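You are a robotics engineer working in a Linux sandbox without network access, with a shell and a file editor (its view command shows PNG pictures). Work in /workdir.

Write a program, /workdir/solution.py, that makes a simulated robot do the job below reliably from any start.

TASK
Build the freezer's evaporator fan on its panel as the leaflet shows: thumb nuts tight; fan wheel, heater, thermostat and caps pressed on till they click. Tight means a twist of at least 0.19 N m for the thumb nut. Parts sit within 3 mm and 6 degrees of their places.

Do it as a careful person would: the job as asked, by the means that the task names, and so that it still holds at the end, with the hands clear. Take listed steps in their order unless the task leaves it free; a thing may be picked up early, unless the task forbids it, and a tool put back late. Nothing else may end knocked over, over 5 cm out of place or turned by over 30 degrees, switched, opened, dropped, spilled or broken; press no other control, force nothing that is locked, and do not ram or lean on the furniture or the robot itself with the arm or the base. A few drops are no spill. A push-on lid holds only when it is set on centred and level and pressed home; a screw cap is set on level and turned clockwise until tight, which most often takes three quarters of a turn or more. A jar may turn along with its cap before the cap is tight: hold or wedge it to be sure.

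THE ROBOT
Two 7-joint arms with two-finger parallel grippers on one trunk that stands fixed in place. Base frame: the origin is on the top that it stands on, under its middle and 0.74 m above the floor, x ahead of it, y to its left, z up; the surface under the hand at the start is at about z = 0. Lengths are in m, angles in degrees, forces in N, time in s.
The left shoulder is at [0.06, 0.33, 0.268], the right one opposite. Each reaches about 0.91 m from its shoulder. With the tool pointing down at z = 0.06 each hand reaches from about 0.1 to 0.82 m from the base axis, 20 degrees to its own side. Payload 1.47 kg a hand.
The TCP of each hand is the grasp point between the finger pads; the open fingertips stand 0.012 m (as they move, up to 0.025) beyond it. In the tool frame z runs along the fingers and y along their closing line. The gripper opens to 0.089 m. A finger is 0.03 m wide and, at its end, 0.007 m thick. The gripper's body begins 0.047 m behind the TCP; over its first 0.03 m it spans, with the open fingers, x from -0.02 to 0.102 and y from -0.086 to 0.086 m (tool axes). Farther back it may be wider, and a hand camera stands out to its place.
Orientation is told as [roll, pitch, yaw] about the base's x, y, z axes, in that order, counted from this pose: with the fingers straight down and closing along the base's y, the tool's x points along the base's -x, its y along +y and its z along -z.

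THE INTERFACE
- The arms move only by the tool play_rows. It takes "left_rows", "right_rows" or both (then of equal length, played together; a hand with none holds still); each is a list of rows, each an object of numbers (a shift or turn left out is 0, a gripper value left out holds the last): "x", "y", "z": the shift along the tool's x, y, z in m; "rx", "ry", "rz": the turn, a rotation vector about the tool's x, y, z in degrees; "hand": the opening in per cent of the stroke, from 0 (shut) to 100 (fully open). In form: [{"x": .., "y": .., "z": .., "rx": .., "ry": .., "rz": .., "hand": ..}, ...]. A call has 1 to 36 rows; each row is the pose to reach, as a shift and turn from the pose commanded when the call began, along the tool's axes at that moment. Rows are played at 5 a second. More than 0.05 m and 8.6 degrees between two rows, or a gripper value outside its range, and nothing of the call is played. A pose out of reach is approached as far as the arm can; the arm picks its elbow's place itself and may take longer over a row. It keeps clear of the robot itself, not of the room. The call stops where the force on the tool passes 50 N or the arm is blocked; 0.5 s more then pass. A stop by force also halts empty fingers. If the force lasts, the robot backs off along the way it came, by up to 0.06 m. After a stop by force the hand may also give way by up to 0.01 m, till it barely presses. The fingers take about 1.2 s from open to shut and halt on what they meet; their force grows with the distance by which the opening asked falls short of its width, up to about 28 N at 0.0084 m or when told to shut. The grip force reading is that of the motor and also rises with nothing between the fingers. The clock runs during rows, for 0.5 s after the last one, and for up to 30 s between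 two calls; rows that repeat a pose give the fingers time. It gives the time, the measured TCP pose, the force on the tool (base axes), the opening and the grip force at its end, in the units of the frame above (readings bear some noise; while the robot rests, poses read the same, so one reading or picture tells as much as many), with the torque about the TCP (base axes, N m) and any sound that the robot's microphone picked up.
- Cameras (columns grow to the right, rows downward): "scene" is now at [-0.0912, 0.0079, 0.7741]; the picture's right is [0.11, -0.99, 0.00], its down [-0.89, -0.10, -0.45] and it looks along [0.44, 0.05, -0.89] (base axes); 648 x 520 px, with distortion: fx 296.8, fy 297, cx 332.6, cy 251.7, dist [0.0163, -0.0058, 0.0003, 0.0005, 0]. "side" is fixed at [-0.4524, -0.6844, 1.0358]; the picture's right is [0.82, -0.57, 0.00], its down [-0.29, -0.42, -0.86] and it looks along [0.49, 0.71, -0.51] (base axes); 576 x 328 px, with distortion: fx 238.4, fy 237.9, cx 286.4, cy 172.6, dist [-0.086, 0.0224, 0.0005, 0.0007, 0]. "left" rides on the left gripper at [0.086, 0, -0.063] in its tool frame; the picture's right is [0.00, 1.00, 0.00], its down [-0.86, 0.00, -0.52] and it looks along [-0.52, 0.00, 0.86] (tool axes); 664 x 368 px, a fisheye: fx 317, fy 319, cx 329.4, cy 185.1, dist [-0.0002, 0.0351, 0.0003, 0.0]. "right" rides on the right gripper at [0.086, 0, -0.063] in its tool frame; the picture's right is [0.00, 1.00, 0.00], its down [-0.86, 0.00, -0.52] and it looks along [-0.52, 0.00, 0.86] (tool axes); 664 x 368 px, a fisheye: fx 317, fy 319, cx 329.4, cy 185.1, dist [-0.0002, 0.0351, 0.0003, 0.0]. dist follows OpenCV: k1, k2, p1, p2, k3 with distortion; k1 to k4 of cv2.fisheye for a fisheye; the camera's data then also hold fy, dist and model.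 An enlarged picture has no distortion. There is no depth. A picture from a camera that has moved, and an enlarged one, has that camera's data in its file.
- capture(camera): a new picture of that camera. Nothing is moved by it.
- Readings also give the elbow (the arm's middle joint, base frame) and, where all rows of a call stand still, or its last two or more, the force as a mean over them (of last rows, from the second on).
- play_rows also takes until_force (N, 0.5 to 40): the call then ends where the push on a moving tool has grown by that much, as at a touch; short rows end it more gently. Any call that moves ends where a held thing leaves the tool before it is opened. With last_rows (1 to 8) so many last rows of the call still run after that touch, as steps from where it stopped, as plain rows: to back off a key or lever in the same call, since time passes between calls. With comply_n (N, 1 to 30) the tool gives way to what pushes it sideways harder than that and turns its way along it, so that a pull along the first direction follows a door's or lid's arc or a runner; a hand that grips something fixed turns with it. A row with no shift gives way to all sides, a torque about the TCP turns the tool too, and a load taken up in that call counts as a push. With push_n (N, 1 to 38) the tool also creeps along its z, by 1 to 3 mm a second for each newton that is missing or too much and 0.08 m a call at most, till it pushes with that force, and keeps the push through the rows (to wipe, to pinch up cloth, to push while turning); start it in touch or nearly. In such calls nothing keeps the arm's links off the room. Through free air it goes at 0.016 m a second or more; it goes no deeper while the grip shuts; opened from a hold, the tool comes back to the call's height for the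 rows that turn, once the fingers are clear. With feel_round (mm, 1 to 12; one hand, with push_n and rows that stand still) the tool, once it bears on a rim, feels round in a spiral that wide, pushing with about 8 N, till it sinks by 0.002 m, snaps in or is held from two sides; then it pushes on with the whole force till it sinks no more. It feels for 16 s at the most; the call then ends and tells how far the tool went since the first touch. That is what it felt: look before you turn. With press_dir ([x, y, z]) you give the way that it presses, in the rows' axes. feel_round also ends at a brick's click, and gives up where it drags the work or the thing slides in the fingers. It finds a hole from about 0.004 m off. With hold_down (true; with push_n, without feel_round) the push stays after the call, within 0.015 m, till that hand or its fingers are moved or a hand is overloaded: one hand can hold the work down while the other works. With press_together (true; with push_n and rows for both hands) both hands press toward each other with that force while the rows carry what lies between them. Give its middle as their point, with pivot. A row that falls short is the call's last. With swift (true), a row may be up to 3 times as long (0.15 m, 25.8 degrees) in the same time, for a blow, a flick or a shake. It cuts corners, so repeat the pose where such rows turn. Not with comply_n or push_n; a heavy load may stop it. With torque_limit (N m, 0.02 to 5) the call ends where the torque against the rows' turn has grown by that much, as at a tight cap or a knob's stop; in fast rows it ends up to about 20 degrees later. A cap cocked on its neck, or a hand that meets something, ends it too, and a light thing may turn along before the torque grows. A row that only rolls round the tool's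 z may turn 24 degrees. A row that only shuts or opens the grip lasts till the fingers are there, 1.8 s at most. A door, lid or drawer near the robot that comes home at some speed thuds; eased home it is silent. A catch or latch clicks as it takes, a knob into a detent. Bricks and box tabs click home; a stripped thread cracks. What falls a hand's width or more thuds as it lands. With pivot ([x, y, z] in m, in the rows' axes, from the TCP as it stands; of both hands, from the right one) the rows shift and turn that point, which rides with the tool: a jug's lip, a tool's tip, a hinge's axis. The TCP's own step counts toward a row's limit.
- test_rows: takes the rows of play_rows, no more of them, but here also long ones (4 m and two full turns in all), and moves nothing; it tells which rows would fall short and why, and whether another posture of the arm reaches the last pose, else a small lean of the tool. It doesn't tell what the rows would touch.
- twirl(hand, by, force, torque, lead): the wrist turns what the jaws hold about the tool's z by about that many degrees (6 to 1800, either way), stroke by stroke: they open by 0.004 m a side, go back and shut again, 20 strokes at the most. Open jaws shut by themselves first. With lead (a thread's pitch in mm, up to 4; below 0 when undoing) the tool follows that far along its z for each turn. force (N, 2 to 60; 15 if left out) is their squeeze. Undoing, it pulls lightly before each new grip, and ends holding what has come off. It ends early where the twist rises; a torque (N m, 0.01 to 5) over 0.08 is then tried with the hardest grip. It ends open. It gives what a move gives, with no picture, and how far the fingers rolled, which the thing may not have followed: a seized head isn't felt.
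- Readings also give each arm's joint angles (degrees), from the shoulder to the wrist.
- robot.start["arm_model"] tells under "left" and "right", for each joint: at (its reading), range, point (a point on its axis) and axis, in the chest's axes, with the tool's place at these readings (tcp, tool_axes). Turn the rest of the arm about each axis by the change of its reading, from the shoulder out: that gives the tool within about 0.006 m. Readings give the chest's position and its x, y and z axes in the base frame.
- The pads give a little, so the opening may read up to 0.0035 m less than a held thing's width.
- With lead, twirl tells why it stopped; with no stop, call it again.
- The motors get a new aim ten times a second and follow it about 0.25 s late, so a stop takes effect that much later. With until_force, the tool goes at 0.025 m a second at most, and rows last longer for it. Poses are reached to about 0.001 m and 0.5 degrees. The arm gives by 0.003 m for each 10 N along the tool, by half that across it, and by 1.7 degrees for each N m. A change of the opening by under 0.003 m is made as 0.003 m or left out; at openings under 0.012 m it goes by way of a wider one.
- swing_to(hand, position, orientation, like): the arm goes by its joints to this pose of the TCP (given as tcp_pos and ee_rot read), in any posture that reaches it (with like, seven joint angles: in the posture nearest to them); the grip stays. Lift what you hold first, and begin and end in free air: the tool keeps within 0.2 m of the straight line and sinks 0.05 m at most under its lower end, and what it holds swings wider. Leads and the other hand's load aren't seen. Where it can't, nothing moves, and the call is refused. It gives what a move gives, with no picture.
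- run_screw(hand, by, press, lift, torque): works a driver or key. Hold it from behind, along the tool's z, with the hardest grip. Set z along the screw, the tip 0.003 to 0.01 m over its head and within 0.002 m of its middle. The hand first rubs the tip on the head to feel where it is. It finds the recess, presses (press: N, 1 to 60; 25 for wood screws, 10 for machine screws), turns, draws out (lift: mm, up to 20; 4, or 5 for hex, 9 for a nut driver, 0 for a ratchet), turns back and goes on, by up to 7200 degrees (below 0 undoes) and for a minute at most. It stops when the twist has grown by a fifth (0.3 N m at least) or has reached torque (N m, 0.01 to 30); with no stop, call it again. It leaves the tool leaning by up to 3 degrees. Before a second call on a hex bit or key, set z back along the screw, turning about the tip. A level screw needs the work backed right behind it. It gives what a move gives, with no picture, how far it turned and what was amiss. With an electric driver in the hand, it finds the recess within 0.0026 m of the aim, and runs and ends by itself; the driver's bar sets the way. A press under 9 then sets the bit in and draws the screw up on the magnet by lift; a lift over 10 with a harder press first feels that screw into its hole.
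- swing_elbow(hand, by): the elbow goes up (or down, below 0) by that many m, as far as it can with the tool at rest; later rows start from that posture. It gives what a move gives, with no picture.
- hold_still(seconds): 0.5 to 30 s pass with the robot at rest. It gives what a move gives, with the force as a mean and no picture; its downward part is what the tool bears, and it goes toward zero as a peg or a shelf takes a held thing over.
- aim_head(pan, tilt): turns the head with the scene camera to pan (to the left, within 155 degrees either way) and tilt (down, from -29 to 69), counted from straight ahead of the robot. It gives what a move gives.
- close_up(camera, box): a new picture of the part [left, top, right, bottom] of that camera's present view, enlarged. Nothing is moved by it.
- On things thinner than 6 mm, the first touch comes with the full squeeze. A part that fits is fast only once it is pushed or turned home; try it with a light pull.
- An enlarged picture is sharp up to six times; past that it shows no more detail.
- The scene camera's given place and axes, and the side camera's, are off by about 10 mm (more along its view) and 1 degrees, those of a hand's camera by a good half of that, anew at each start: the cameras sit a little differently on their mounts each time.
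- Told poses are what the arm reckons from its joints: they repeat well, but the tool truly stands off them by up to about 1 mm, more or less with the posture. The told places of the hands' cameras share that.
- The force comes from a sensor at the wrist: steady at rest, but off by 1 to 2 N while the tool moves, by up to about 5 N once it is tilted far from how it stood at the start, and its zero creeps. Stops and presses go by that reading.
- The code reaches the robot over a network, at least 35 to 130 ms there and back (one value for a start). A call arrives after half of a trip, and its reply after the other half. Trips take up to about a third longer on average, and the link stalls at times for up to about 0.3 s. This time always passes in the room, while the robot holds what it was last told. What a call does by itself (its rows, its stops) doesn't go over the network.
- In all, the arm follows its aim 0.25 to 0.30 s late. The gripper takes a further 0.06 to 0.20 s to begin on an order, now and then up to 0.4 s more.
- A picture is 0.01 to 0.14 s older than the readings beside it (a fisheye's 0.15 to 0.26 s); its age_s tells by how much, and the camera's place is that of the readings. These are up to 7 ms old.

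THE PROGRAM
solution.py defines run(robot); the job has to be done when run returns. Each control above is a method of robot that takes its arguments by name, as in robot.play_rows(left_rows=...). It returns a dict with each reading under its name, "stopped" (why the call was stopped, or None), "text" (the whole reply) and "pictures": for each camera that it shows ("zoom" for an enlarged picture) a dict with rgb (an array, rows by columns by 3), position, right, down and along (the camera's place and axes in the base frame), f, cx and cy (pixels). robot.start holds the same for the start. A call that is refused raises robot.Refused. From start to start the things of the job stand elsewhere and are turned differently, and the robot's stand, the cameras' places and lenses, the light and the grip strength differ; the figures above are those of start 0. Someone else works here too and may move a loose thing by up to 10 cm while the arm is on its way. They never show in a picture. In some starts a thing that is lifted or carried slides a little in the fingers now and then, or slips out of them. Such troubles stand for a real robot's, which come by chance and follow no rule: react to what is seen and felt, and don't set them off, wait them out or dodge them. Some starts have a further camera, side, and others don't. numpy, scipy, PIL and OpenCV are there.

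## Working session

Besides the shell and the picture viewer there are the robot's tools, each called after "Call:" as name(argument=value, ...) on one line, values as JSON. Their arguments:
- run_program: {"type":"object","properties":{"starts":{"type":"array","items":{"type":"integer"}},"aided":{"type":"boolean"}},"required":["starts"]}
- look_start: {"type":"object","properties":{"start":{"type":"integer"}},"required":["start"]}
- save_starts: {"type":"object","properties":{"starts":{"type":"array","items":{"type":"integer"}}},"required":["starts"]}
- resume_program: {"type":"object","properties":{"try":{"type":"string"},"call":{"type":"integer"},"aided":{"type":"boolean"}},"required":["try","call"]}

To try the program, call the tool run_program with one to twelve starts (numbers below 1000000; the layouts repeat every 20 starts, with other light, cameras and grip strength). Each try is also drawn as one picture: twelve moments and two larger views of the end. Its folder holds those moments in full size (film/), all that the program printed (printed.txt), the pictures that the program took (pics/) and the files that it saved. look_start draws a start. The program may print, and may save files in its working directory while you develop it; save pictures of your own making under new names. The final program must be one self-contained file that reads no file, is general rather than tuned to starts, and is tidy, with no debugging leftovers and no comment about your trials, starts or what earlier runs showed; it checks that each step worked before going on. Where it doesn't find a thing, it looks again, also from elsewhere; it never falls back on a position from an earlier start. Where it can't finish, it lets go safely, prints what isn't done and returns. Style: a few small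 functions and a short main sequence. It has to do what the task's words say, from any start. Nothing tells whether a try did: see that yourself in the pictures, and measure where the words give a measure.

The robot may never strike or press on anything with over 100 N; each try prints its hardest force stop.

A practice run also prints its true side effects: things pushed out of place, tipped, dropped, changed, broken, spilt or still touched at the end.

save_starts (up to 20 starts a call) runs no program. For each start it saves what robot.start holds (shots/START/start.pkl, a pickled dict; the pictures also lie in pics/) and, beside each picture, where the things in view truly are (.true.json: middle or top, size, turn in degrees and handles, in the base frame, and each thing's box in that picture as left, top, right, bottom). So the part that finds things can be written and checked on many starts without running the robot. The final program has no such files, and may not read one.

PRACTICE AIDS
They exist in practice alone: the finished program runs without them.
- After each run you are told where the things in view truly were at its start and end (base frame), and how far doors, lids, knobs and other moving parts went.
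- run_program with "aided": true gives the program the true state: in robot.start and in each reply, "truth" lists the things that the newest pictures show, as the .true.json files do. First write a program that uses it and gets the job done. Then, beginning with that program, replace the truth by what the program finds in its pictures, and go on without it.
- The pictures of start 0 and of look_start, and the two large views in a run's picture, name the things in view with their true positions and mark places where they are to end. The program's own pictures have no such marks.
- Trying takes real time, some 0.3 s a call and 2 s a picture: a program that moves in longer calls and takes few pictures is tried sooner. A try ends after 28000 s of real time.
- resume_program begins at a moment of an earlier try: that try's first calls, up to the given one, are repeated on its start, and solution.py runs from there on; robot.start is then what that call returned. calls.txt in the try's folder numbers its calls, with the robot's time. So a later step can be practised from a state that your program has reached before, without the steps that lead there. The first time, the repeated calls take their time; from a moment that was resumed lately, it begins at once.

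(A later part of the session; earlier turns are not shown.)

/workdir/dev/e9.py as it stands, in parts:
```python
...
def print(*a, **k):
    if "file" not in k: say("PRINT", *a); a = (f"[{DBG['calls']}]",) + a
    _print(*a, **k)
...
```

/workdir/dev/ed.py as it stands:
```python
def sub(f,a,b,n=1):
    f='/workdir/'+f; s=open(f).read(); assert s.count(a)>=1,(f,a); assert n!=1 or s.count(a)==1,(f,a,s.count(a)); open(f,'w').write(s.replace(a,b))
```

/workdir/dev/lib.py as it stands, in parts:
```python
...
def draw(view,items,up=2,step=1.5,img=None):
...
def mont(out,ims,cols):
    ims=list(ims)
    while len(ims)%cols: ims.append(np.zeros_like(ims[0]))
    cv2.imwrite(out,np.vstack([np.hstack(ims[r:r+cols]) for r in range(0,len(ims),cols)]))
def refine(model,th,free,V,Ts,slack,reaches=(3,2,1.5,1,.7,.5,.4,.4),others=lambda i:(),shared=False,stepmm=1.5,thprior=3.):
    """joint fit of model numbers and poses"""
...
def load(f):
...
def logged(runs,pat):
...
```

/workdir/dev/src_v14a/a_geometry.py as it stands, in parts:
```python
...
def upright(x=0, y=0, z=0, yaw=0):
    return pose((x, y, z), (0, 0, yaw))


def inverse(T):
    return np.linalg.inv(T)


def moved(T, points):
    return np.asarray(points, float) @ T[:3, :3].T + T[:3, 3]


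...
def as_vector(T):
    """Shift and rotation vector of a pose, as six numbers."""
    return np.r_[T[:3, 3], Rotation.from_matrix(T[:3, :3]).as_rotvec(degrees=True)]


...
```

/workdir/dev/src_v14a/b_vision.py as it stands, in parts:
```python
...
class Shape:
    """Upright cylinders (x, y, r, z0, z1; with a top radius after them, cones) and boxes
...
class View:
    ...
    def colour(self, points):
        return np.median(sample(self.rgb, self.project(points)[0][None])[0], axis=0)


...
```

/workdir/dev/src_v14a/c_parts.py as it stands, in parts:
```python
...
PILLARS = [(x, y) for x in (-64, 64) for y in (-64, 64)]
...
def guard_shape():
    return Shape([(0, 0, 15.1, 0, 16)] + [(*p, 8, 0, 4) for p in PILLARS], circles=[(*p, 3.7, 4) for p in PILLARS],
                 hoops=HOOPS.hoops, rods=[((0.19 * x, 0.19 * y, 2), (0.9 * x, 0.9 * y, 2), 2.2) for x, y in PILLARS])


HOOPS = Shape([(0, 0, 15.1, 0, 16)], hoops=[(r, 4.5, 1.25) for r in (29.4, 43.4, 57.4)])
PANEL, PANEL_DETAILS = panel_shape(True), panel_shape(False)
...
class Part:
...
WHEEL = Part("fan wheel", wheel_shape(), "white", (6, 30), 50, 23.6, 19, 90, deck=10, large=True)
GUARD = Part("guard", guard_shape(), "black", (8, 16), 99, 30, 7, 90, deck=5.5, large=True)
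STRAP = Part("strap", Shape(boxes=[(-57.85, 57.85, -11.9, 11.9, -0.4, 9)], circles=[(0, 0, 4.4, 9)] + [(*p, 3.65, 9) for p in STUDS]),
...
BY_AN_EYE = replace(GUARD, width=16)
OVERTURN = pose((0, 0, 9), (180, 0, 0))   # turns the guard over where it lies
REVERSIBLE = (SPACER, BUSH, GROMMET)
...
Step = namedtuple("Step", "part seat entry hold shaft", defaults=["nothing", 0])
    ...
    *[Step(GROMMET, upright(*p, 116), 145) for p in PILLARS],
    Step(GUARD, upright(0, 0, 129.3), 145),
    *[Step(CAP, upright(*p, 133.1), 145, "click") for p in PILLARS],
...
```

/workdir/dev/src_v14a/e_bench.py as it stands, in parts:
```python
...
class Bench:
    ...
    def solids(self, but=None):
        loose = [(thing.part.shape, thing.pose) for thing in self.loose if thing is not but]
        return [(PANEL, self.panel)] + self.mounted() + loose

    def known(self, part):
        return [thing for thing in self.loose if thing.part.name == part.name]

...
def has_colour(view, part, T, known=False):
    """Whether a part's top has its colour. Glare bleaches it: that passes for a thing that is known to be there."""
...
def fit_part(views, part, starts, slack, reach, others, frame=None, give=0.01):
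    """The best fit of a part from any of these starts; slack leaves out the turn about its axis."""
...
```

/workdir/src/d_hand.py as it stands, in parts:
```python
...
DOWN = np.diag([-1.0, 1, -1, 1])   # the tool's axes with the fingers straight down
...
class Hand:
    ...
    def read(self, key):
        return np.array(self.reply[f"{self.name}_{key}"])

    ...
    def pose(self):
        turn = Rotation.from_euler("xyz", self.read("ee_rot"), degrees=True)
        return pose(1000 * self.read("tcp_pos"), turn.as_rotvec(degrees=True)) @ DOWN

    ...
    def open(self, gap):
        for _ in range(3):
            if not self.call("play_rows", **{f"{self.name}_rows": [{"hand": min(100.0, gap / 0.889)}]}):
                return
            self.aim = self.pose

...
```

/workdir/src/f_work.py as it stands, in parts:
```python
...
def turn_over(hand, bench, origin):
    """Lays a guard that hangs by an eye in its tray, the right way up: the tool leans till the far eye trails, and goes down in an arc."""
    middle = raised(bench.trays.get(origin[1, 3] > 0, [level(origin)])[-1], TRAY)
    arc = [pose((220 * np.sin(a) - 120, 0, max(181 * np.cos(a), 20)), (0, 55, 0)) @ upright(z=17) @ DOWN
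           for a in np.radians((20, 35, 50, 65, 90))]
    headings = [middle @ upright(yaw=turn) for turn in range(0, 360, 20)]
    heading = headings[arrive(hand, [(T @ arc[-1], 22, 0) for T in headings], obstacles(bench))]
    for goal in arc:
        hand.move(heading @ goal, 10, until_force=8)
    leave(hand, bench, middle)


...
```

View /workdir/viz/a.png

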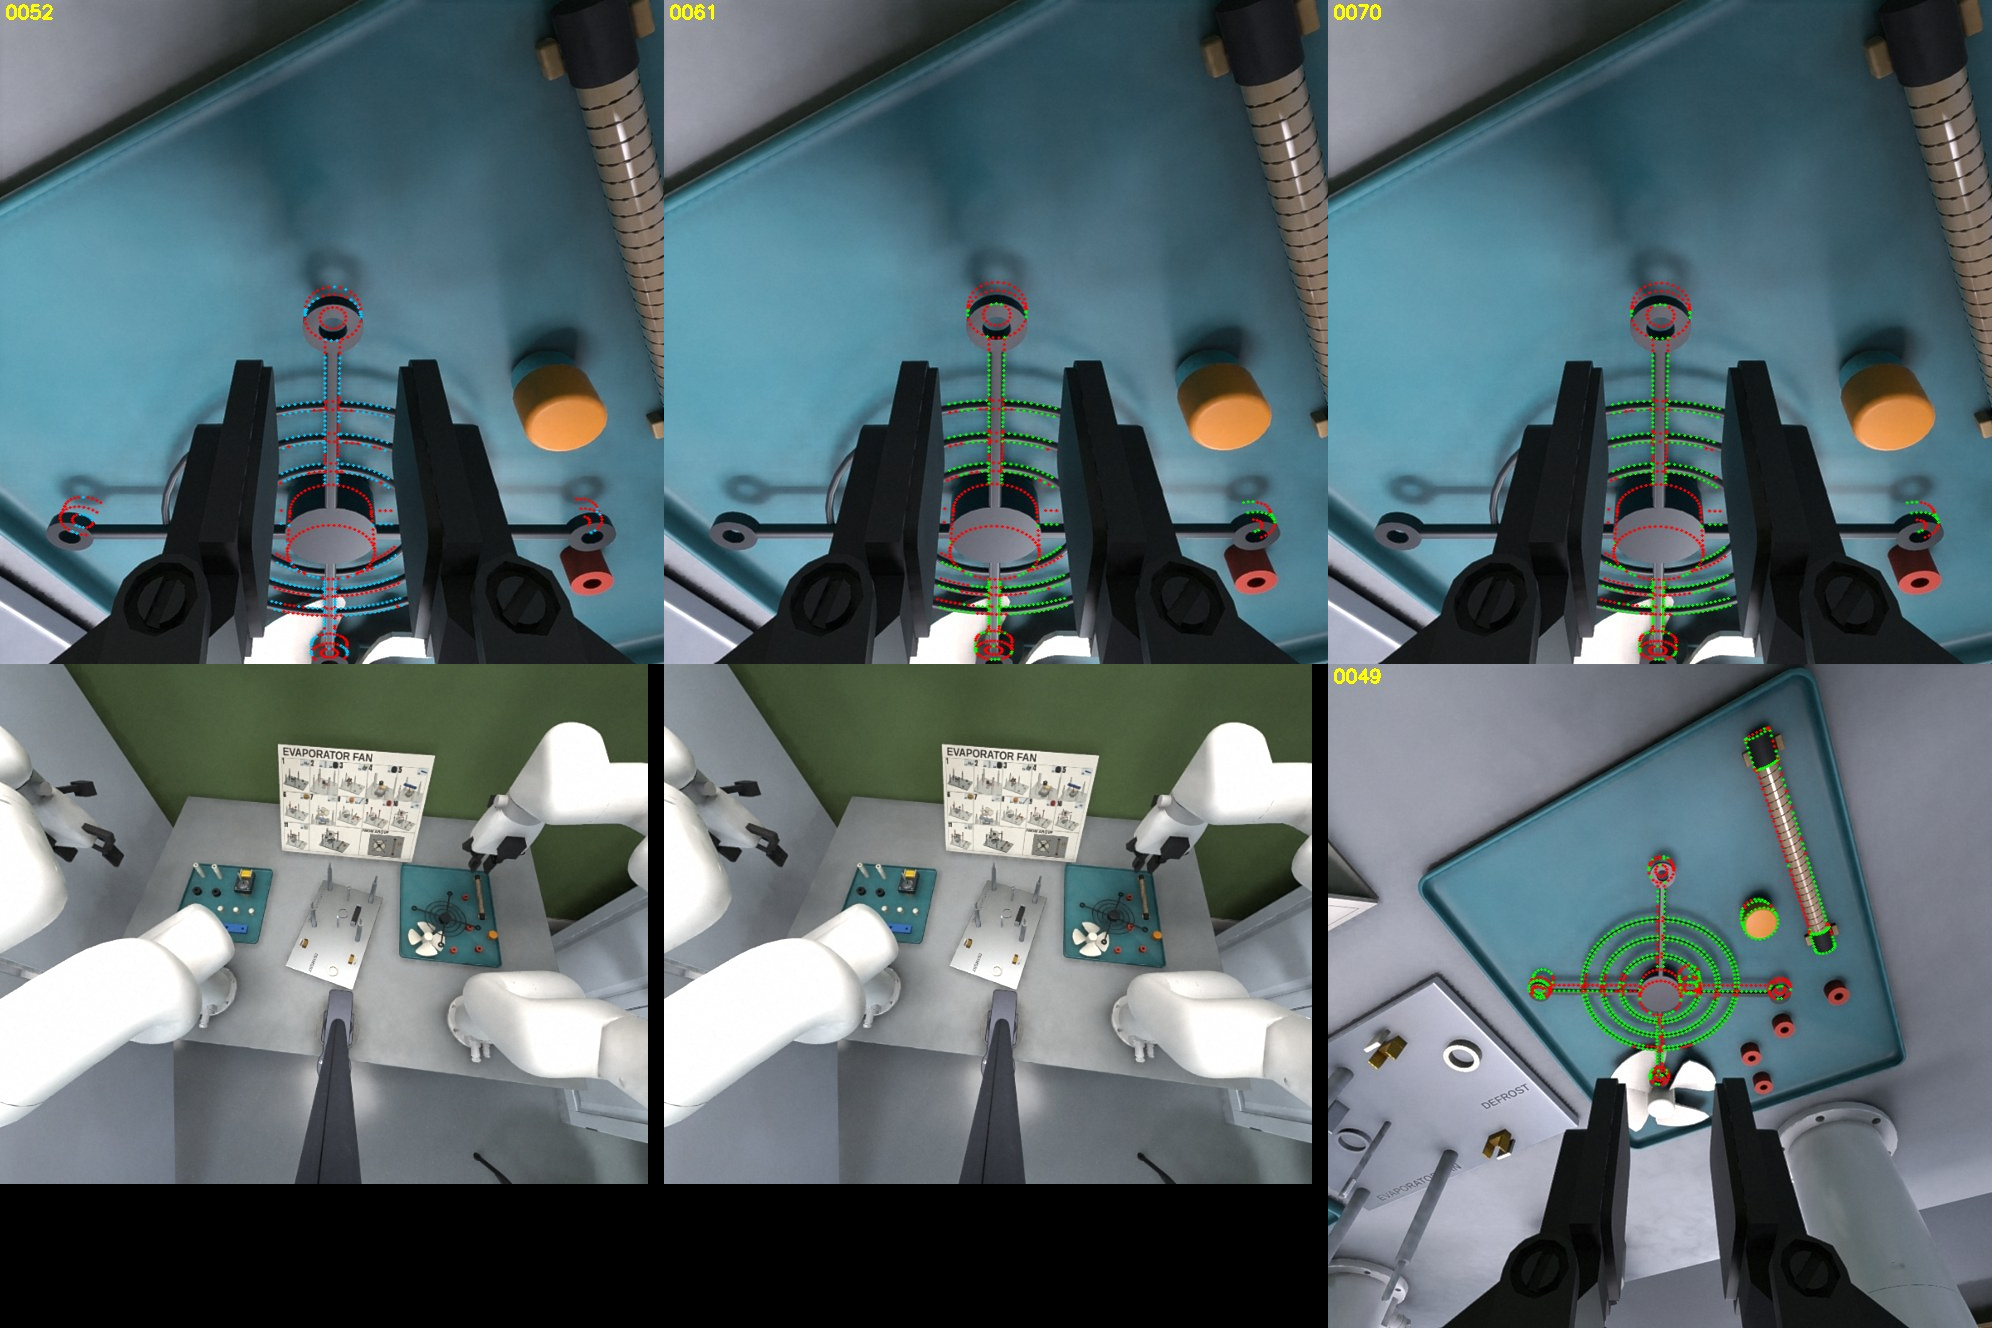

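```bash
cd /workdir; cat dev/lib.py; cat /tmp/g.py
```

```text
import glob,pickle,os
for _f in sorted(glob.glob('/workdir/src/[a-z]_*.py')): exec(compile(open(_f).read(),_f,'exec'))
np.set_printoptions(precision=2,suppress=True,linewidth=200)
def told(p):
    T=np.eye(4); T[:3,:3]=Rotation.from_matrix(np.c_[p['right'],p['down'],p['along']]).as_matrix(); T[:3,3]=np.array(p['position'])*1000; return T
def toolpose(st,h):
    T=np.eye(4); T[:3,:3]=Rotation.from_euler('xyz',st[h+'_ee_rot'],degrees=True).as_matrix()@np.diag([-1.,1,-1]); T[:3,3]=np.array(st[h+'_tcp_pos'])*1000; return T
def draw(view,items,up=2,step=1.5,img=None):
    im=cv2.resize(view.rgb[...,::-1].astype(np.uint8),None,fx=up,fy=up,interpolation=cv2.INTER_CUBIC) if img is None else img
    for k,(s,T) in enumerate(items):
        P,px,n=view.edges(s,T,step,[it for j,it in enumerate(items) if j!=k])
        if not len(P): continue
        off,st=view.nearest_edges(px,n,2.5)
        for p,o,t in zip(px,off,st):
            cv2.circle(im,tuple(np.round(((p+.5)*up-.5)*16).astype(int)),12,(0,255,0) if t>0 and abs(o)<1.3 else (0,0,255),-1,cv2.LINE_AA,4)
    return im
def mont(out,ims,cols):
    ims=list(ims)
    while len(ims)%cols: ims.append(np.zeros_like(ims[0]))
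    cv2.imwrite(out,np.vstack([np.hstack(ims[r:r+cols]) for r in range(0,len(ims),cols)]))
def refine(model,th,free,V,Ts,slack,reaches=(3,2,1.5,1,.7,.5,.4,.4),others=lambda i:(),shared=False,stepmm=1.5,thprior=3.):
    """joint fit of model numbers and poses"""
    th=dict(th); Ts=[T.copy() for T in Ts]; T0=[T.copy() for T in Ts]; nf=len(free); nv=1 if shared else len(V)
    for reach in reaches:
        H=np.zeros((nf+6*nv,)*2); g=np.zeros(nf+6*nv); S=model(th); Sd=[model({**th,k:th[k]+1e-4}) for k in free]; hits=[]
        for i,(v,T) in enumerate(zip(V,Ts)):
            eye=moved(inverse(T),v.camera[:3,3]); P,Dn=S.edges(eye,stepmm)
            ok=~S.hides(P,eye,-.2); ok[ok]=v.shows(moved(T,P[ok]),others(i))
            X=moved(T,P[ok]); px,dep=v.project(X); al=unit(v.project(X+.1*Dn[ok]@T[:3,:3].T)[0]-px); n=np.c_[-al[:,1],al[:,0]]
            span=max(2.5,reach*v.lens[0,0]/np.median(dep)); off,st=v.nearest_edges(px,n,span)
            pull=np.array([((v.project(X+.01*a)[0]-px)*n).sum(1)/.01 for a in np.eye(3)]).T
            J=np.zeros((len(X),nf+6*nv)); o=nf+(0 if shared else 6*i)
            J[:,o:o+6]=np.c_[pull,np.radians(np.cross(X-T[:3,3],pull))]
            for k,s in enumerate(Sd):
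                P2=s.edges(eye,stepmm)[0]
                if len(P2)==len(P): J[:,k]=(((P2-P)[ok]@T[:3,:3].T)*pull).sum(1)/1e-4
            w=np.minimum(st/8,1)/(1+(off/(.35*span))**2)/(.6*span)**2
            H+=J.T@(J*w[:,None]); g+=J.T@(w*off); hits.append(((st>0)&(abs(off)<1.3)).mean())
        H[:nf,:nf]+=np.eye(nf)/thprior**2
        for i in range(nv):
            o=nf+6*i; pr=np.diag(1/np.square(np.array(slack,float))); H[o:o+6,o:o+6]+=pr
            g[o:o+6]-=pr@np.r_[Ts[i][:3,3]-T0[i][:3,3],as_vector(Ts[i]@inverse(T0[i]))[3:]]
        d=np.linalg.solve(H,g)
        for k,key in enumerate(free): th[key]+=d[k]
        for i in range(len(V)):
            o=nf+(0 if shared else 6*i); F=pose(Ts[i][:3,3]); Ts[i]=F@pose(d[o:o+3],d[o+3:o+6])@inverse(F)@Ts[i]
    sd=np.sqrt(np.diag(np.linalg.inv(H)))
    print(', '.join(f'{k}={th[k]:.2f}({s:.2f})' for k,s in zip(free,sd))); print('hits',np.round(hits,2))
    return th,Ts
_dbg=open('/workdir/dev/debug.py').read(); exec(_dbg[_dbg.index('def _unpack'):_dbg.index('def dump_state')])
def load(f):
    d=pickle.load(open(f,'rb')); L=d['lens']; st=d['state']
    b=Bench(); vars(b).update(_unpack(st['bench'])); hs=[_unpack(h) for h in st['hands']]
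    h=min(hs,key=lambda h:apart(h['aim'],d['tool']))
    gap=max(d['gap'],h['part'].width) if h['part'] else d['gap']
    v=View(dict(rgb=cv2.imdecode(d['png'],1)[...,::-1],f=L[0,0],cx=L[0,2],cy=L[1,2]),d['camera'],[(Shape(bulk=gripper(gap)[:10]),d['tool'])])
    v.tool,v.bench,v.hand,v.file,v.gap=d['tool'],b,h,f,d['gap']
    v.held=[(h['part'].shape,d['tool']@h['held'])] if h['part'] else []
    return v
def logged(runs,pat):
    import re
    out=[]
    for r in runs:
        for l in open(f'/workdir/runs/{r}/log.txt'):
            m=re.match(r'\[(\d+) \d+s\]\s+fit (%s) ([\d.]+)/(\d+) \[(.*?)\]'%pat,l)
            if m and os.path.exists(f'/workdir/runs/{r}/v{int(m[1]):04d}.pkl'):
                x=np.array(m[5].split(),float); out.append((f'/workdir/runs/{r}/v{int(m[1]):04d}.pkl',pose(x[:3],x[3:]),float(m[3])))
    return out
exec(open('/workdir/dev/lib.py').read())
import sys
def tiles_of(view):
    middle=view.tool[:2,3]
    pixels = view.project(np.c_[TILES, np.zeros(len(TILES))])[0] / view.rgb.shape[1::-1]
    return TILES[(np.abs(pixels - 0.5) < 0.6).all(1) & (np.hypot(*(TILES - middle).T) < 230)]
for f in sys.argv[1:]:
    r,c=f.split(':'); v=load(f'/workdir/runs/{r}/v{int(c):04d}.pkl'); b=v.bench; b.upset.add('guard'); b.failed=[]
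    b.loose=[t for t in b.loose if t.part.name!='guard']
    t0=time.time(); cs=candidates(v,b,'guard',tiles_of(v)); print(f,f'{time.time()-t0:.0f}s',len(cs),end=' ')
    for s,t in cs[:1]:
        a=fit_part([v],GUARD,[t.pose],(6,6,8,8,8),3,b.solids()); c=fit_part([v],GUARD,[t.pose@OVERTURN],(6,6,8,8,8),3,b.solids())
        print(round(s),np.round(t.pose[:3,3]),'tilt',round(tilt_of(t.pose)),round(a.share,2),'other',round(c.share,2),end='')
    print()
```

```bash
cd /workdir; cat > /tmp/h.py <<'EOF'
exec(open('/workdir/dev/lib.py').read())
import sys
ims=[]
for f in sys.argv[1:]:
    r,c=f.split(':'); v=load(f'/workdir/runs/{r}/v{int(c):04d}.pkl'); b=v.bench
    t=b.known(GUARD)[0]; others=b.solids(but=t)
    T=t.pose
    for reach in (3,5,2):
        a=fit_part([v],GUARD,[T],(6,6,8,8,8),reach,others); T=a.pose
        print(f,reach,round(a.share,2),a.count,as_vector(a.pose),has_colour(v,GUARD,a.pose,True))
    a_=np.linspace(0,6.28,12); print([v.colour(moved(T,np.c_[8*np.cos(a_),8*np.sin(a_),0*a_+z])) for z in (0,16)])
    ims.append(draw(v,[(GUARD.shape,T)],1))
mont('/workdir/viz/a.png',ims,3)
EOF
python3 /tmp/h.py 056_start3:52 056_start3:61 056_start3:70 056_start3:84 056_start0:54 056_start3:49
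```

```text
056_start3:52 3 0.62 581 [ 315.54 -259.17   19.38 -177.52  -28.88    0.16] False
056_start3:52 5 0.61 581 [ 315.49 -259.15   19.32 -177.48  -28.87    0.14] False
056_start3:52 2 0.64 581 [ 315.51 -259.15   19.38 -177.55  -28.88    0.14] False
[array([116.14, 118.02, 130.02], dtype=float32), array([ 6.57, 21.06, 26.06], dtype=float32)]
056_start3:61 3 0.62 554 [ 315.03 -259.06   19.1   177.64   28.89   -0.72] False
056_start3:61 5 0.61 551 [ 314.89 -258.99   18.92  177.59   28.89   -0.81] False
056_start3:61 2 0.62 551 [ 314.95 -259.02   19.02  177.62   28.89   -0.74] False
[array([115.63, 117.01, 127.26], dtype=float32), array([ 6.99, 20.82, 26.08], dtype=float32)]
056_start3:70 3 0.64 561 [ 315.38 -259.08   19.82 -177.64  -28.84    0.51] False
056_start3:70 5 0.62 554 [ 314.93 -258.92   19.4   177.61   28.89   -0.75] False
056_start3:70 2 0.63 555 [ 315.01 -258.95   19.52  177.65   28.89   -0.67] False
[array([112.96, 114.12, 125.83], dtype=float32), array([ 6.08, 20.8 , 25.66], dtype=float32)]
056_start3:84 3 0.71 585 [ 314.43 -258.53   19.5  -177.59  -28.9    -0.45] True
056_start3:84 5 0.7 585 [ 314.43 -258.54   19.48 -177.58  -28.9    -0.49] True
056_start3:84 2 0.7 585 [ 314.45 -258.5    19.45 -177.58  -28.89   -0.51] True
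[array([66.23, 68.86, 75.26], dtype=float32), array([13.75, 28.7 , 34.65], dtype=float32)]
056_start0:54 3 0.71 590 [ 331.84 -274.38   20.23 -169.95  -49.2     6.75] True
056_start0:54 5 0.68 590 [ 331.86 -274.32   20.2  -169.98  -49.21    6.88] True
056_start0:54 2 0.69 590 [ 331.86 -274.33   20.2  -169.98  -49.21    6.87] True
[array([44.73, 46.4 , 49.3 ], dtype=float32), array([10.24, 18.55, 19.12], dtype=float32)]
056_start3:49 3 0.76 683 [ 317.39 -260.58   20.75 -177.5   -28.52    0.13] True
056_start3:49 5 0.73 687 [ 317.87 -260.63   21.44  177.54   28.76   -0.01] True
056_start3:49 2 0.73 687 [ 317.88 -260.63   21.45  177.51   28.79   -0.02] True
[array([114.5 , 112.65, 123.24], dtype=float32), array([115.13, 113.13, 124.13], dtype=float32)]
```

View /workdir/viz/a.png

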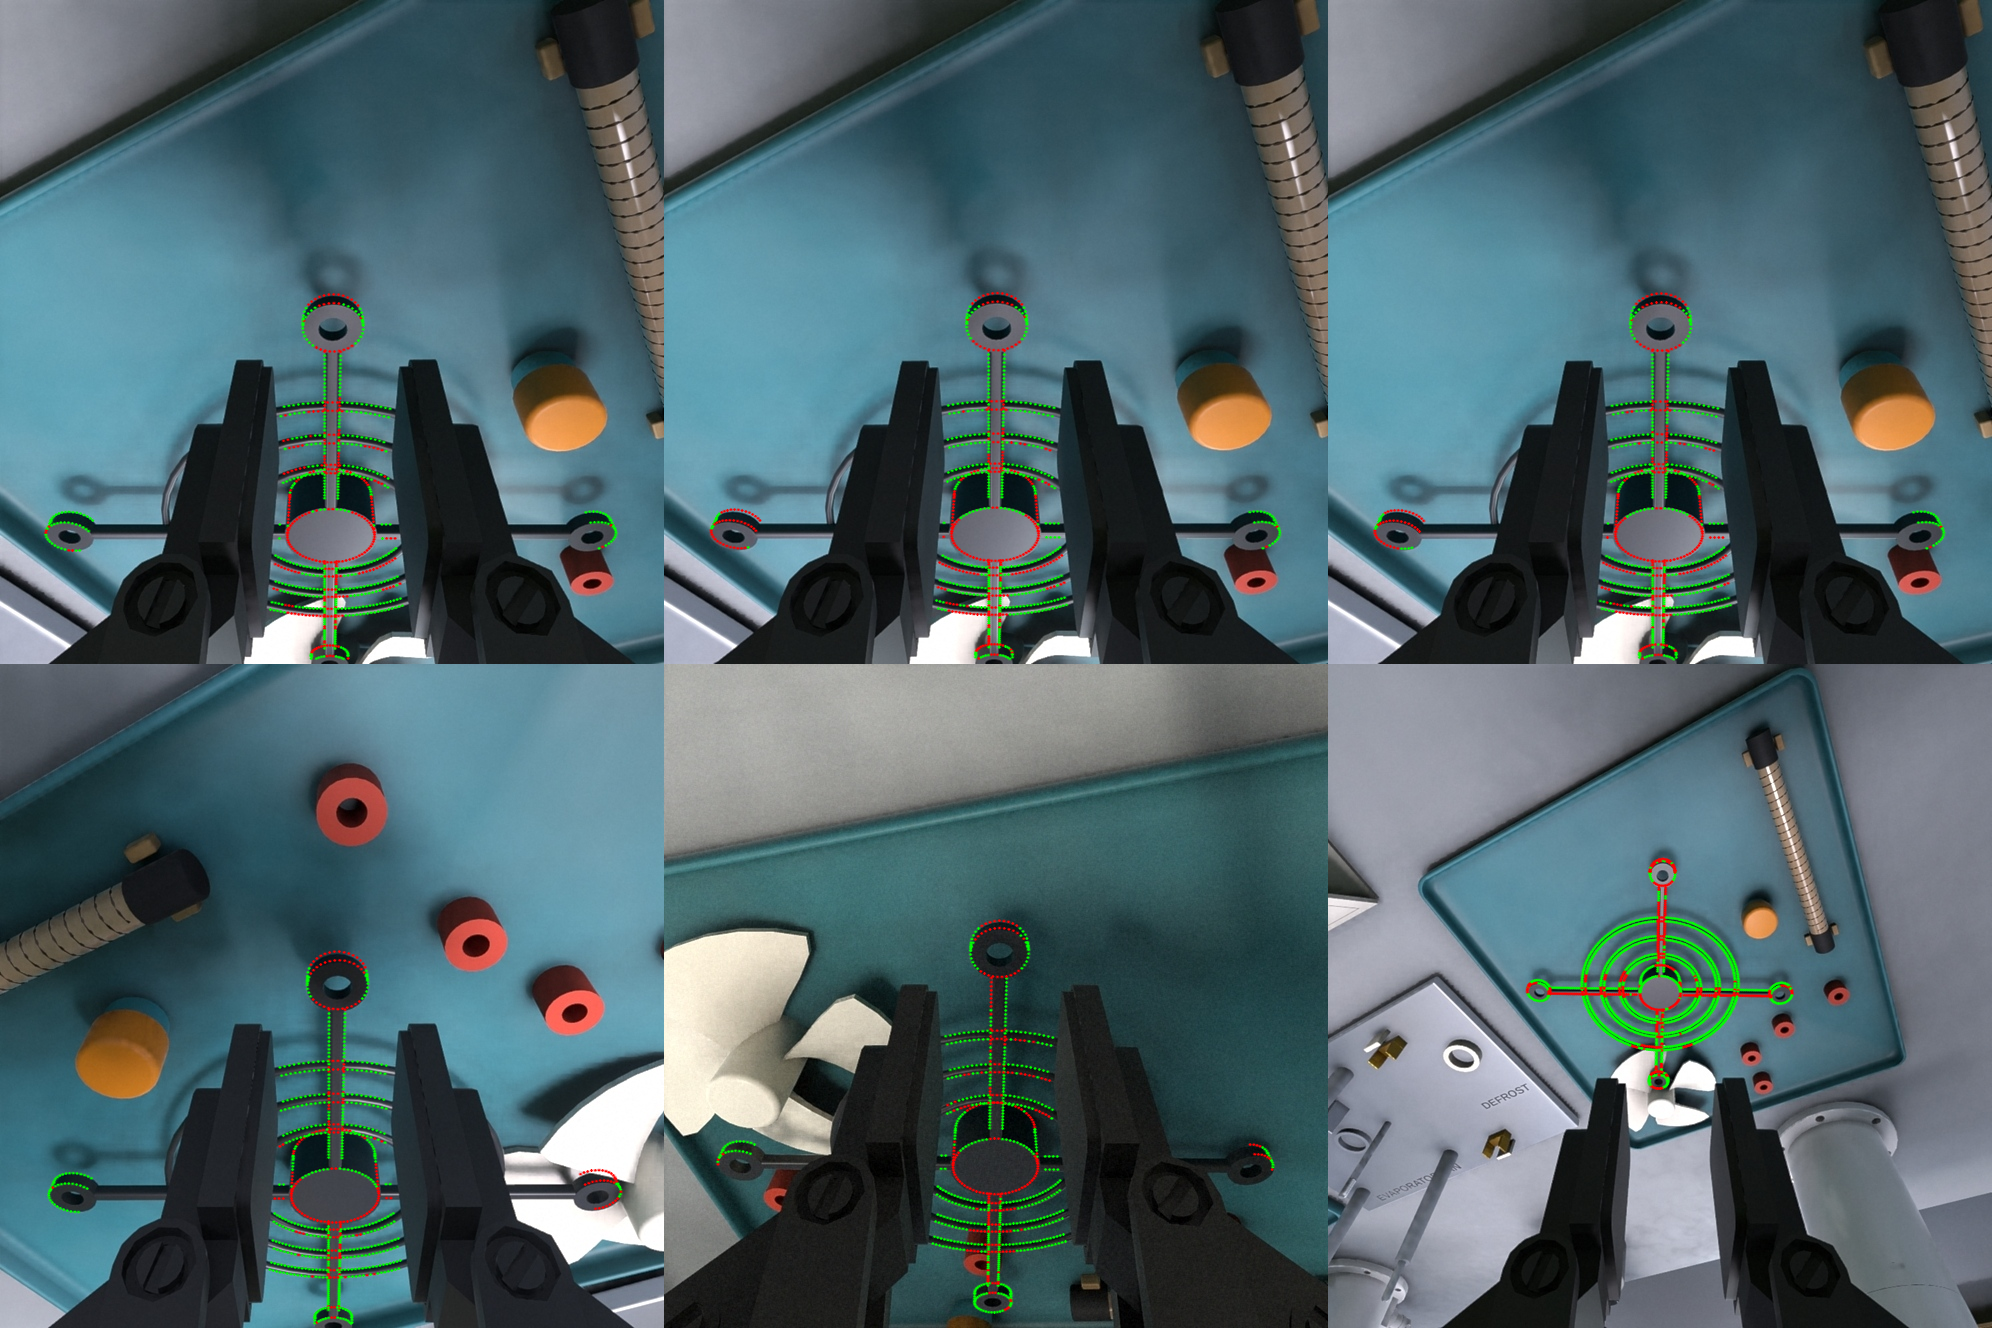

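```bash
cd /workdir; cat > /tmp/h2.py <<'EOF'
exec(open('/workdir/dev/lib.py').read())
import sys
V=[];Ts=[]
for f in '056_start3:52 056_start3:84 056_start0:54 056_start3:49 056_start0:51 056_start3:81 056_start3:31 056_start0:31'.split():
    r,c=f.split(':'); v=load(f'/workdir/runs/{r}/v{int(c):04d}.pkl'); b=v.bench
    t=b.known(GUARD)[0]; T=t.pose
    for reach in (3,5,2): T=fit_part([v],GUARD,[T],(6,6,8,8,8),reach,b.solids(but=t)).pose
    V.append(v);Ts.append(T)
def model(t):
    return Shape([(0, 0, t['hr'], t['h0'], t['h1'])] + [(*p, t['er'], t['e0'], 4) for p in PILLARS], circles=[(*p, t['br'], z) for p in PILLARS for z in (t['e0'],4)],
                 hoops=[(t['r%d'%k], t['hz'], t['w']) for k in range(3)], rods=[((0.19 * x, 0.19 * y, t['rz']), (0.9 * x, 0.9 * y, t['rz']), t['rw']) for x, y in PILLARS])
th=dict(hr=15.1,h0=0,h1=16,er=8,e0=0,br=3.7,r0=29.4,r1=43.4,r2=57.4,hz=4.5,w=1.25,rz=2,rw=2.2)
refine(model,th,[],V,Ts,(6,6,8,8,8,8))
th,Ts=refine(model,th,list(th),V,Ts,(6,6,8,8,8,8))
mont('/workdir/viz/a.png',[draw(v,[(model(th),T)],1) for v,T in zip(V,Ts)][:6],3)
EOF
python3 /tmp/h2.py
```

```text
hits [0.65 0.7  0.72 0.73 0.72 0.74 0.71 0.7 ]
hr=15.80(0.03), h0=0.04(0.07), h1=15.21(0.09), er=7.91(0.02), e0=-0.00(0.05), br=3.65(0.04), r0=29.89(0.03), r1=43.91(0.03), r2=57.88(0.04), hz=4.85(0.04), w=1.33(0.01), rz=2.37(0.10), rw=1.95(0.02)
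hits [0.78 0.83 0.78 0.81 0.75 0.77 0.81 0.79]
```

```bash
cd /workdir; cat > /tmp/h3.py <<'EOF'
exec(open('/workdir/dev/lib.py').read())
import sys,re
def model(t):
    return Shape([(0, 0, t['hr'], t['h0'], t['h1'])] + [(*p, t['er'], t['e0'], 4) for p in PILLARS], circles=[(*p, t['br'], z) for p in PILLARS for z in (t['e0'],4)],
                 hoops=[(t['r%d'%k], t['hz'], t['w']) for k in range(3)], rods=[((0.19 * x, 0.19 * y, t['rz']), (0.9 * x, 0.9 * y, t['rz']), t['rw']) for x, y in PILLARS])
th=dict(hr=15.8,h0=0,h1=15.2,er=7.9,e0=0,br=3.65,r0=29.9,r1=43.9,r2=57.9,hz=4.8,w=1.3,rz=2.3,rw=2)
NEW=replace(GUARD,shape=model(th))
L=logged([f'049_start{k}' for k in range(18,26)],'guard'); seen=set(); V=[];Ts=[]
for f,T,s in L:
    if f in seen or s<.5: continue
    seen.add(f); v=load(f); o=[x for x in v.bench.solids() if x[0] is not GUARD.shape]
    a=fit_part([v],GUARD,[T],(2,2,2,1,1),1.5,o); b=fit_part([v],NEW,[T],(2,2,2,1,1),1.5,o)
    print(f[14:],'held' if v.held else '    ',round(T[2,3]),f'{a.share:.2f} {b.share:.2f}',as_vector(inverse(a.pose)@b.pose))
    V.append(v);Ts.append(b.pose)
refine(model,th,list(th),V,Ts,(2,2,2,1,1,1),reaches=(1.5,1,.7,.5,.4,.4),others=lambda i:[x for x in V[i].bench.solids() if x[0] is not GUARD.shape])
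EOF
python3 /tmp/h3.py
```

```text
049_start18/v0787.pkl      5 0.71 0.78 [-0.66 -0.07 -1.    0.28 -0.58  0.08]
049_start18/v0791.pkl held 4 0.75 0.73 [-0.26 -0.13 -0.57  0.08 -0.42  0.05]
049_start18/v0797.pkl held 213 0.83 0.89 [-0.46 -0.03 -0.83  0.1  -0.43 -0.06]
049_start18/v0812.pkl      129 0.78 0.84 [ 0.82 -0.02 -1.32  0.01  0.17  0.  ]
049_start19/v0633.pkl      4 0.64 0.77 [-0.41  0.43  0.04 -0.15 -0.43  0.28]
049_start19/v0637.pkl held 4 0.66 0.68 [-0.51  0.08 -0.43 -0.4  -0.21  0.34]
049_start19/v0643.pkl held 214 0.72 0.75 [-0.62 -0.31 -0.55 -0.06  0.13  0.02]
049_start19/v0647.pkl held 173 0.74 0.78 [-0.66 -0.41 -0.89 -0.27 -0.06  0.07]
049_start19/v0662.pkl      129 0.76 0.83 [ 0.73  0.08 -1.19 -0.03  0.22 -0.08]
049_start20/v0696.pkl      5 0.64 0.74 [-0.74  0.02 -1.17 -0.03 -0.27  0.04]
049_start20/v0700.pkl held 5 0.69 0.71 [-0.47  0.18 -0.54  0.17 -0.37 -0.04]
049_start20/v0719.pkl      115 0.79 0.85 [-1.1  -0.7  -1.03 -0.02 -0.01 -0.01]
049_start20/v0726.pkl      115 0.77 0.84 [-0.68 -0.15 -1.3   0.33 -0.23 -0.11]
049_start20/v0730.pkl held 114 0.72 0.77 [-0.58 -0.03 -0.78  0.03 -0.34 -0.03]
049_start20/v0737.pkl held 212 0.73 0.75 [-0.76 -0.04 -0.58  0.24  0.27 -0.2 ]
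049_start20/v0741.pkl held 173 0.74 0.79 [-0.6   0.01 -0.65  0.2  -0.18 -0.1 ]
049_start20/v0745.pkl held 151 0.72 0.78 [-0.73 -0.02 -0.5   0.2   0.32 -0.2 ]
049_start20/v0754.pkl      129 0.72 0.80 [-0.81 -0.16 -1.24  0.14 -0.13 -0.1 ]
049_start21/v0688.pkl      5 0.66 0.74 [-0.58 -0.06 -0.73  0.54 -0.43 -0.06]
049_start21/v0692.pkl held 5 0.70 0.70 [-0.43  0.06 -0.26  0.21 -0.52  0.23]
049_start21/v0708.pkl      129 0.78 0.83 [ 0.75  0.04 -1.33 -0.06  0.16 -0.01]
049_start22/v1067.pkl      5 0.65 0.74 [-0.73 -0.   -1.05  0.33 -0.42 -0.02]
049_start22/v1071.pkl held 5 0.69 0.71 [-0.42  0.19 -0.4   0.2  -0.49  0.05]
049_start22/v1087.pkl      15 0.72 0.81 [-0.62 -0.2  -1.17  0.31 -0.26 -0.14]
049_start22/v1091.pkl held 14 0.71 0.73 [-0.47 -0.04 -0.63 -0.06 -0.45  0.16]
049_start22/v1098.pkl held 213 0.74 0.77 [-0.65 -0.14 -0.86  0.02 -0.27  0.02]
049_start22/v1102.pkl held 173 0.72 0.76 [-0.66 -0.17 -0.88 -0.01 -0.26  0.  ]
049_start22/v1106.pkl held 150 0.73 0.73 [-0.65 -0.14 -0.83  0.01 -0.32  0.01]
049_start22/v1115.pkl      129 0.73 0.80 [-0.78 -0.21 -1.24  0.17 -0.14 -0.12]
049_start25/v0826.pkl      5 0.62 0.70 [-0.72 -0.21 -1.05  0.29 -0.64  0.16]
049_start25/v0830.pkl held 5 0.64 0.66 [-0.37  0.19 -0.26  0.1  -0.6   0.23]
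049_start25/v0847.pkl      59 0.70 0.77 [-0.63 -0.34 -1.54  0.26 -0.05 -0.06]
049_start25/v0851.pkl held 58 0.70 0.74 [-0.54  0.   -0.76 -0.35 -0.41  0.26]
049_start25/v0858.pkl held 213 0.69 0.78 [-0.62 -0.25 -0.45  0.18  0.31 -0.04]
049_start25/v0862.pkl held 173 0.71 0.76 [-0.63 -0.28 -0.48  0.18  0.34 -0.03]
049_start25/v0866.pkl held 149 0.71 0.76 [-0.67 -0.29 -0.58  0.13  0.35 -0.1 ]
049_start25/v0875.pkl      129 0.71 0.81 [-0.66 -0.35 -1.2   0.2  -0.09 -0.1 ]
hr=15.77(0.02), h0=-0.07(0.06), h1=14.87(0.04), er=7.96(0.01), e0=0.15(0.04), br=3.73(0.02), r0=29.92(0.01), r1=43.91(0.01), r2=57.87(0.01), hz=4.80(0.03), w=1.27(0.00), rz=2.00(0.03), rw=2.24(0.01)
hits [0.81 0.73 0.87 0.89 0.79 0.7  0.77 0.79 0.88 0.76 0.77 0.85 0.83 0.8  0.8  0.85 0.84 0.83 0.75 0.74 0.88 0.76 0.75 0.82 0.77 0.79 0.79 0.77 0.84 0.73 0.7  0.77 0.75 0.78 0.76 0.76 0.82]
```

```bash
cd /workdir; for r in runs/049_start* runs/044_start*; do n=$(awk '/===== 15/{f=1} /===== 16/{f=0} f' $r/log.txt | grep -c "fit guard"); t=$(awk '/===== 15/{f=1} /===== 16/{f=0} f' $r/log.txt | grep -c TOUCH); echo $r fits $n touches $t $(grep "SEATED guard" $r/log.txt | cut -c1-90); done; awk '/===== 15/{f=1} /===== 16/{f=0} f' runs/049_start19/log.txt | cut -c1-170 | sed 's/  */ /g' | tail -32
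```

```text
runs/049_start18 fits 5 touches 0 [812 1887s] SEATED guard [-0.5 0.03 -0.3 -0.03 -0.2 -0.51] tool [0.5 0.03 0.3 ]
runs/049_start19 fits 6 touches 0 [662 1323s] SEATED guard [-0.56 -0.07 -0.41 0.13 -0.23 -0.42] tool [ 0.56 -0.07 0.41]
runs/049_start20 fits 106 touches 0 [717 1609s] SEATED guard none [754 1692s] SEATED guard [ 0.35 0.48 -0.02 -0.16 0.12 0.02] tool [ 0.46 -0.37 0.02]
runs/049_start21 fits 4 touches 0 [708 1574s] SEATED guard [-0.58 0.11 -0.05 0.07 -0.2 -0.35] tool [0.58 0.11 0.05]
runs/049_start22 fits 12 touches 0 [1115 3163s] SEATED guard [ 0.38 -0.17 0.08 -0.25 0.18 -0.18] tool [ 0.32 0.26 -0.08]
runs/049_start23 fits 0 touches 0
runs/049_start24 fits 0 touches 0
runs/049_start25 fits 13 touches 0 [875 2036s] SEATED guard [ 0.38 0.26 0.09 -0.28 0.07 -0.07] tool [ 0.46 -0.03 -0.09]
runs/044_start10 fits 5 touches 0 [1120 3002s] SEATED guard [-1.2 0.01 -0.16 -0. -0.22 0.18] tool [1.2 0. 0.17]
runs/044_start11 fits 15 touches 0 [792 1955s] SEATED guard none [828 2043s] SEATED guard [ 0.16 0.06 0.13 0.13 0.06 -0.08] tool [-0.02 -0.17 -0.13]
runs/044_start12 fits 287 touches 0
runs/044_start13 fits 4 touches 0 [591 1269s] SEATED guard [-0.58 0.85 -0.2 0.09 -0.23 0.01] tool [0.58 0.85 0.2 ]
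runs/044_start14 fits 7 touches 0 [754 1801s] SEATED guard [ 0.51 0.25 0.26 -0.18 0.25 0.16] tool [ 0.56 -0.11 -0.26]
runs/044_start15 fits 82 touches 0 [804 2126s] SEATED guard none [840 2210s] SEATED guard [ 0.37 0.41 0.12 -0.16 0.07 0.19] tool [ 0.53 -0.17 -0.12]
runs/044_start16 fits 12 touches 0 [657 1350s] SEATED guard [ 0.41 0.4 0.15 -0.11 0.15 0.06] tool [ 0.41 -0.41 -0.14]
runs/044_start17 fits 18 touches 0 [749 1734s] SEATED guard [-1.44 0.68 16.7 -0.48 -0.32 -1.67] tool [ 1.39 0.72 -16.7 ] [784 1789s] SEATED guard [ 0.13 0.59 0.05 -0.14 -0.08 -0.18] tool [ 0.45 0.41 -0.05]
[633 1288s] fit guard 0.63/1354 [ 427.06 -140.74 3.93 0.06 0.1 -0.72] d [-0.19 0.3 0.11 0.08 0.14 -0.17]
[634 1291s] play_rows right {'until_force': 6} [ 427. -140.6 35.4] [0.1, 0.1, -150.6] F [0.3, 0.0, 0.1] gap 39.5 
[635 1292s] play_rows right [ 426.9 -140.7 35.6] [0.1, 0.0, -150.6] F [0.1, -0.4, 1.0] gap 30.8 
[637 1292s] fit guard 0.63/1530 [ 427.01 -140.83 4.12 0.02 0.02 -0.68] d [-0.05 -0.08 0.19 -0.05 -0.08 0.04]
[638 1295s] play_rows right {'until_force': 9} [ 427. -140.7 55.8] [0.1, 0.1, -150.6] F [0.2, 0.0, -0.7] gap 30.8 
[639 1297s] play_rows right [ 426.8 -141.2 244.7] [0.2, 0.0, -150.7] F [0.4, -0.1, -0.8] gap 30.8 
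[640 1298s] swing_to right [329.5 152.9 245.3] [0.0, 0.3, -161.2] F [0.5, 0.2, -0.5] gap 30.8 [60 15 2 95 -1 70 42]
[641 1298s] CROWD 2 dislike 4 lean 0
[643 1298s] fit guard 0.69/1516 [329.79 153.12 214.09 0.18 -0.41 -11.09] d [ 0.07 0.26 0.27 -0.07 -0.19 0.19]
[644 1298s] fit PANEL_DETAILS 0.69/275 [330.03 153.62 0.61 -0.22 -0.08 168.55] d [-0.18 0.02 -0.05 -0.02 0.06 0. ]
[645 1302s] play_rows right [330.3 151.6 204.7] [0.0, -0.2, -161.8] F [0.4, -0.3, -0.8] gap 30.8 
[647 1302s] fit guard 0.70/1517 [330.35 151.7 173.49 -0.03 0.03 -11.67] d [ 0.02 -0.03 0.01 -0.01 -0.02 0.02]
[648 1302s] fit PANEL_DETAILS 0.70/273 [330.73 151.82 0.32 -0.19 -0.07 168.51] d [ 0.7 -1.8 -0.29 -0. 0.02 -0.04]
[649 1306s] play_rows right {'until_force': 6} [331.1 149.3 181. ] [0.0, -0.2, -161.8] F [0.4, -0.4, -0.5] gap 30.8 
[649 1306s] DROP 15 guard low [ -1.21 2.12 149.47 -0.23 -0.16 179.82]
[650 1308s] play_rows right [331.1 149.4 181.2] [0.0, -0.2, -161.8] F [0.5, -0.3, 0.2] gap 32.7 
[651 1309s] hold_still right {'seconds': 0.5} [331.1 149.3 181. ] [0.0, -0.2, -161.8] F [0.5, -0.4, 0.4] gap 32.7 
[652 1310s] play_rows right [331.1 149.3 181. ] [0.0, -0.2, -161.8] F [0.3, -0.5, 0.2] gap 0.0 
[653 1312s] play_rows right [331.1 149.3 180.9] [0.0, -0.2, -161.7] F [0.6, -0.3, 0.3] gap 36.1 
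[653 1312s] PRINT guard: the part slipped out of the fingers
[654 1313s] play_rows right [331.3 149.9 245.7] [0.0, -0.2, -161.8] F [0.4, -0.3, 0.4] gap 36.1 
[655 1316s] swing_to right [ 239.5 -520.3 299.7] [-0.2, 0.1, -179.9] F [0.6, -0.3, 0.4] gap 36.1 [-48 -44 1 141 1 82 -48]
[656 1317s] play_rows left [239.9 520. 299.7] [-0.1, 0.1, 179.8] F [-0.2, -0.4, 0.7] gap 39.1 
[657 1320s] swing_to left [330. 150.9 245.3] [-0.4, 0.0, 168.8] F [-0.2, -0.7, 0.3] gap 39.1 [ 32 -29 1 142 0 68 22]
[658 1320s] CROWD 2 dislike 4 lean 0
[659 1320s] fit PANEL_DETAILS 0.73/410 [330.83 151.65 0.46 -0.13 -0.16 169.21] d [ 0.01 0.01 0.09 -0.02 -0.02 0.04]
[660 1323s] play_rows left {'until_force': 5} [330.5 151.7 185.8] [-0.3, 0.0, 169.3] F [-0.4, -0.4, 0.3] gap 39.1 
[661 1323s] fit PANEL_DETAILS 0.75/311 [330.91 151.4 -0.02 -0.24 -0.12 169.17] d [ 0.08 -0.24 -0.48 -0.03 -0.07 -0.04]
[662 1323s] fit guard 0.77/1166 [331.09 151.22 128.87 0.12 0.04 168.75] d [ 0.56 -0.03 -0.41 -0.08 0.25 -0.42]
[662 1323s] fit guard 0.77/1166 [331.08 151.23 128.86 0.16 0.07 168.76] d [ 0.55 -0.03 -0.42 -0.1 0.28 -0.42]
[662 1323s] SEATED guard [-0.56 -0.07 -0.41 0.13 -0.23 -0.42] tool [ 0.56 -0.07 0.41]
[663 1327s] play_rows left [330.7 151. 245.2] [-0.2, 0.0, 169.3] F [0.0, -0.5, 0.4] gap 39.1 
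```

```bash
cd /workdir; python3 - <<'EOF'
exec(open('/workdir/dev/ed.py').read())
sub('src/c_parts.py','''    return Shape([(0, 0, 15.1, 0, 16)] + [(*p, 8, 0, 4) for p in PILLARS], circles=[(*p, 3.7, 4) for p in PILLARS],''',
'''    return Shape(HOOPS.cones + [(*p, 8, 0, 4) for p in PILLARS], circles=[(*p, 3.7, z) for p in PILLARS for z in (0, 4)],''')
sub('src/c_parts.py','HOOPS = Shape([(0, 0, 15.1, 0, 16)], hoops=[(r, 4.5, 1.25) for r in (29.4, 43.4, 57.4)])','HOOPS = Shape([(0, 0, 15.8, 0, 15)], hoops=[(r, 4.8, 1.27) for r in (29.9, 43.9, 57.9)])')
sub('src/c_parts.py','GUARD = Part("guard", guard_shape(), "black", (8, 16), 99, 30, 7, 90, deck=5.5, large=True)','GUARD = Part("guard", guard_shape(), "any", (8, 15), 99, 31, 8, 90, deck=6, large=True)')
sub('src/c_parts.py','OVERTURN = pose((0, 0, 9), (180, 0, 0))','OVERTURN = pose((0, 0, 9.6), (180, 0, 0))')
sub('src/c_parts.py','Step(GUARD, upright(0, 0, 129.3), 145)','Step(GUARD, upright(0, 0, 128), 145)')
sub('src/f_work.py','''max(181 * np.cos(a), 20)), (0, 55, 0)) @ upright(z=17) @ DOWN
           for a in np.radians((20, 35, 50, 65, 90))]''','''max(181 * np.cos(a) + 9, 20)), (0, 55, 0)) @ upright(z=17) @ DOWN
           for a in np.radians((10, 22, 35, 50, 65, 90))]''')
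EOF
grep -n '"black"' src/*.py | cut -c1-140; python3 /tmp/g.py 050_start28:873 050_start28:877 050_start28:880 056_start3:45 056_start3:49 056_start3:105 056_start0:47 056_start0:70; ls runs/052_start88 runs/052_start88/pics | head -20; tail -5 runs/052_start88/calls.txt
```

```text
src/c_parts.py:83:BUSH = Part("bush", tube(12, 14, 4.85), "black", (8.5, 14), 12, 24, 6, rubber=True)
src/c_parts.py:131:    "black": lambda r, g, b: min(r, g, b) > 0.6 * max(r, g, b) - 8,
050_start28:873 10s 1 383 [ 456. -106.   35.] tilt 164 0.82 other 0.65
050_start28:877 10s 1 266 [ 456. -106.   34.] tilt 164 0.81 other 0.65
050_start28:880 11s 1 440 [ 456. -107.   34.] tilt 165 0.82 other 0.64
056_start3:45 10s 2 298 [ 315. -259.   19.] tilt 179 0.75 other 0.66
056_start3:49 10s 1 362 [ 316. -260.   19.] tilt 180 0.79 other 0.63
056_start3:105 10s 1 353 [ 274. -280.   13.] tilt 6 0.78 other 0.71
056_start0:47 10s 2 371 [ 332. -274.   21.] tilt 175 0.77 other 0.71
056_start0:70 11s 2 389 [ 338. -284.   14.] tilt 7 0.8 other 0.74
runs/052_start88:
calls.txt
film
film.png
pics
printed.txt
solution.py

runs/052_start88/pics:
000_left.json
000_left.png
000_right.json
000_right.png
000_scene.json
000_scene.png
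000_side.json
000_side.png
004_zoom.json
004_zoom.png
006_zoom.json
1011 2922.4 s play_rows
1012 2924.2 s play_rows
1013 2925.8 s play_rows
1014 2926.0 s close_up
1015 2937.6 s swing_to
```

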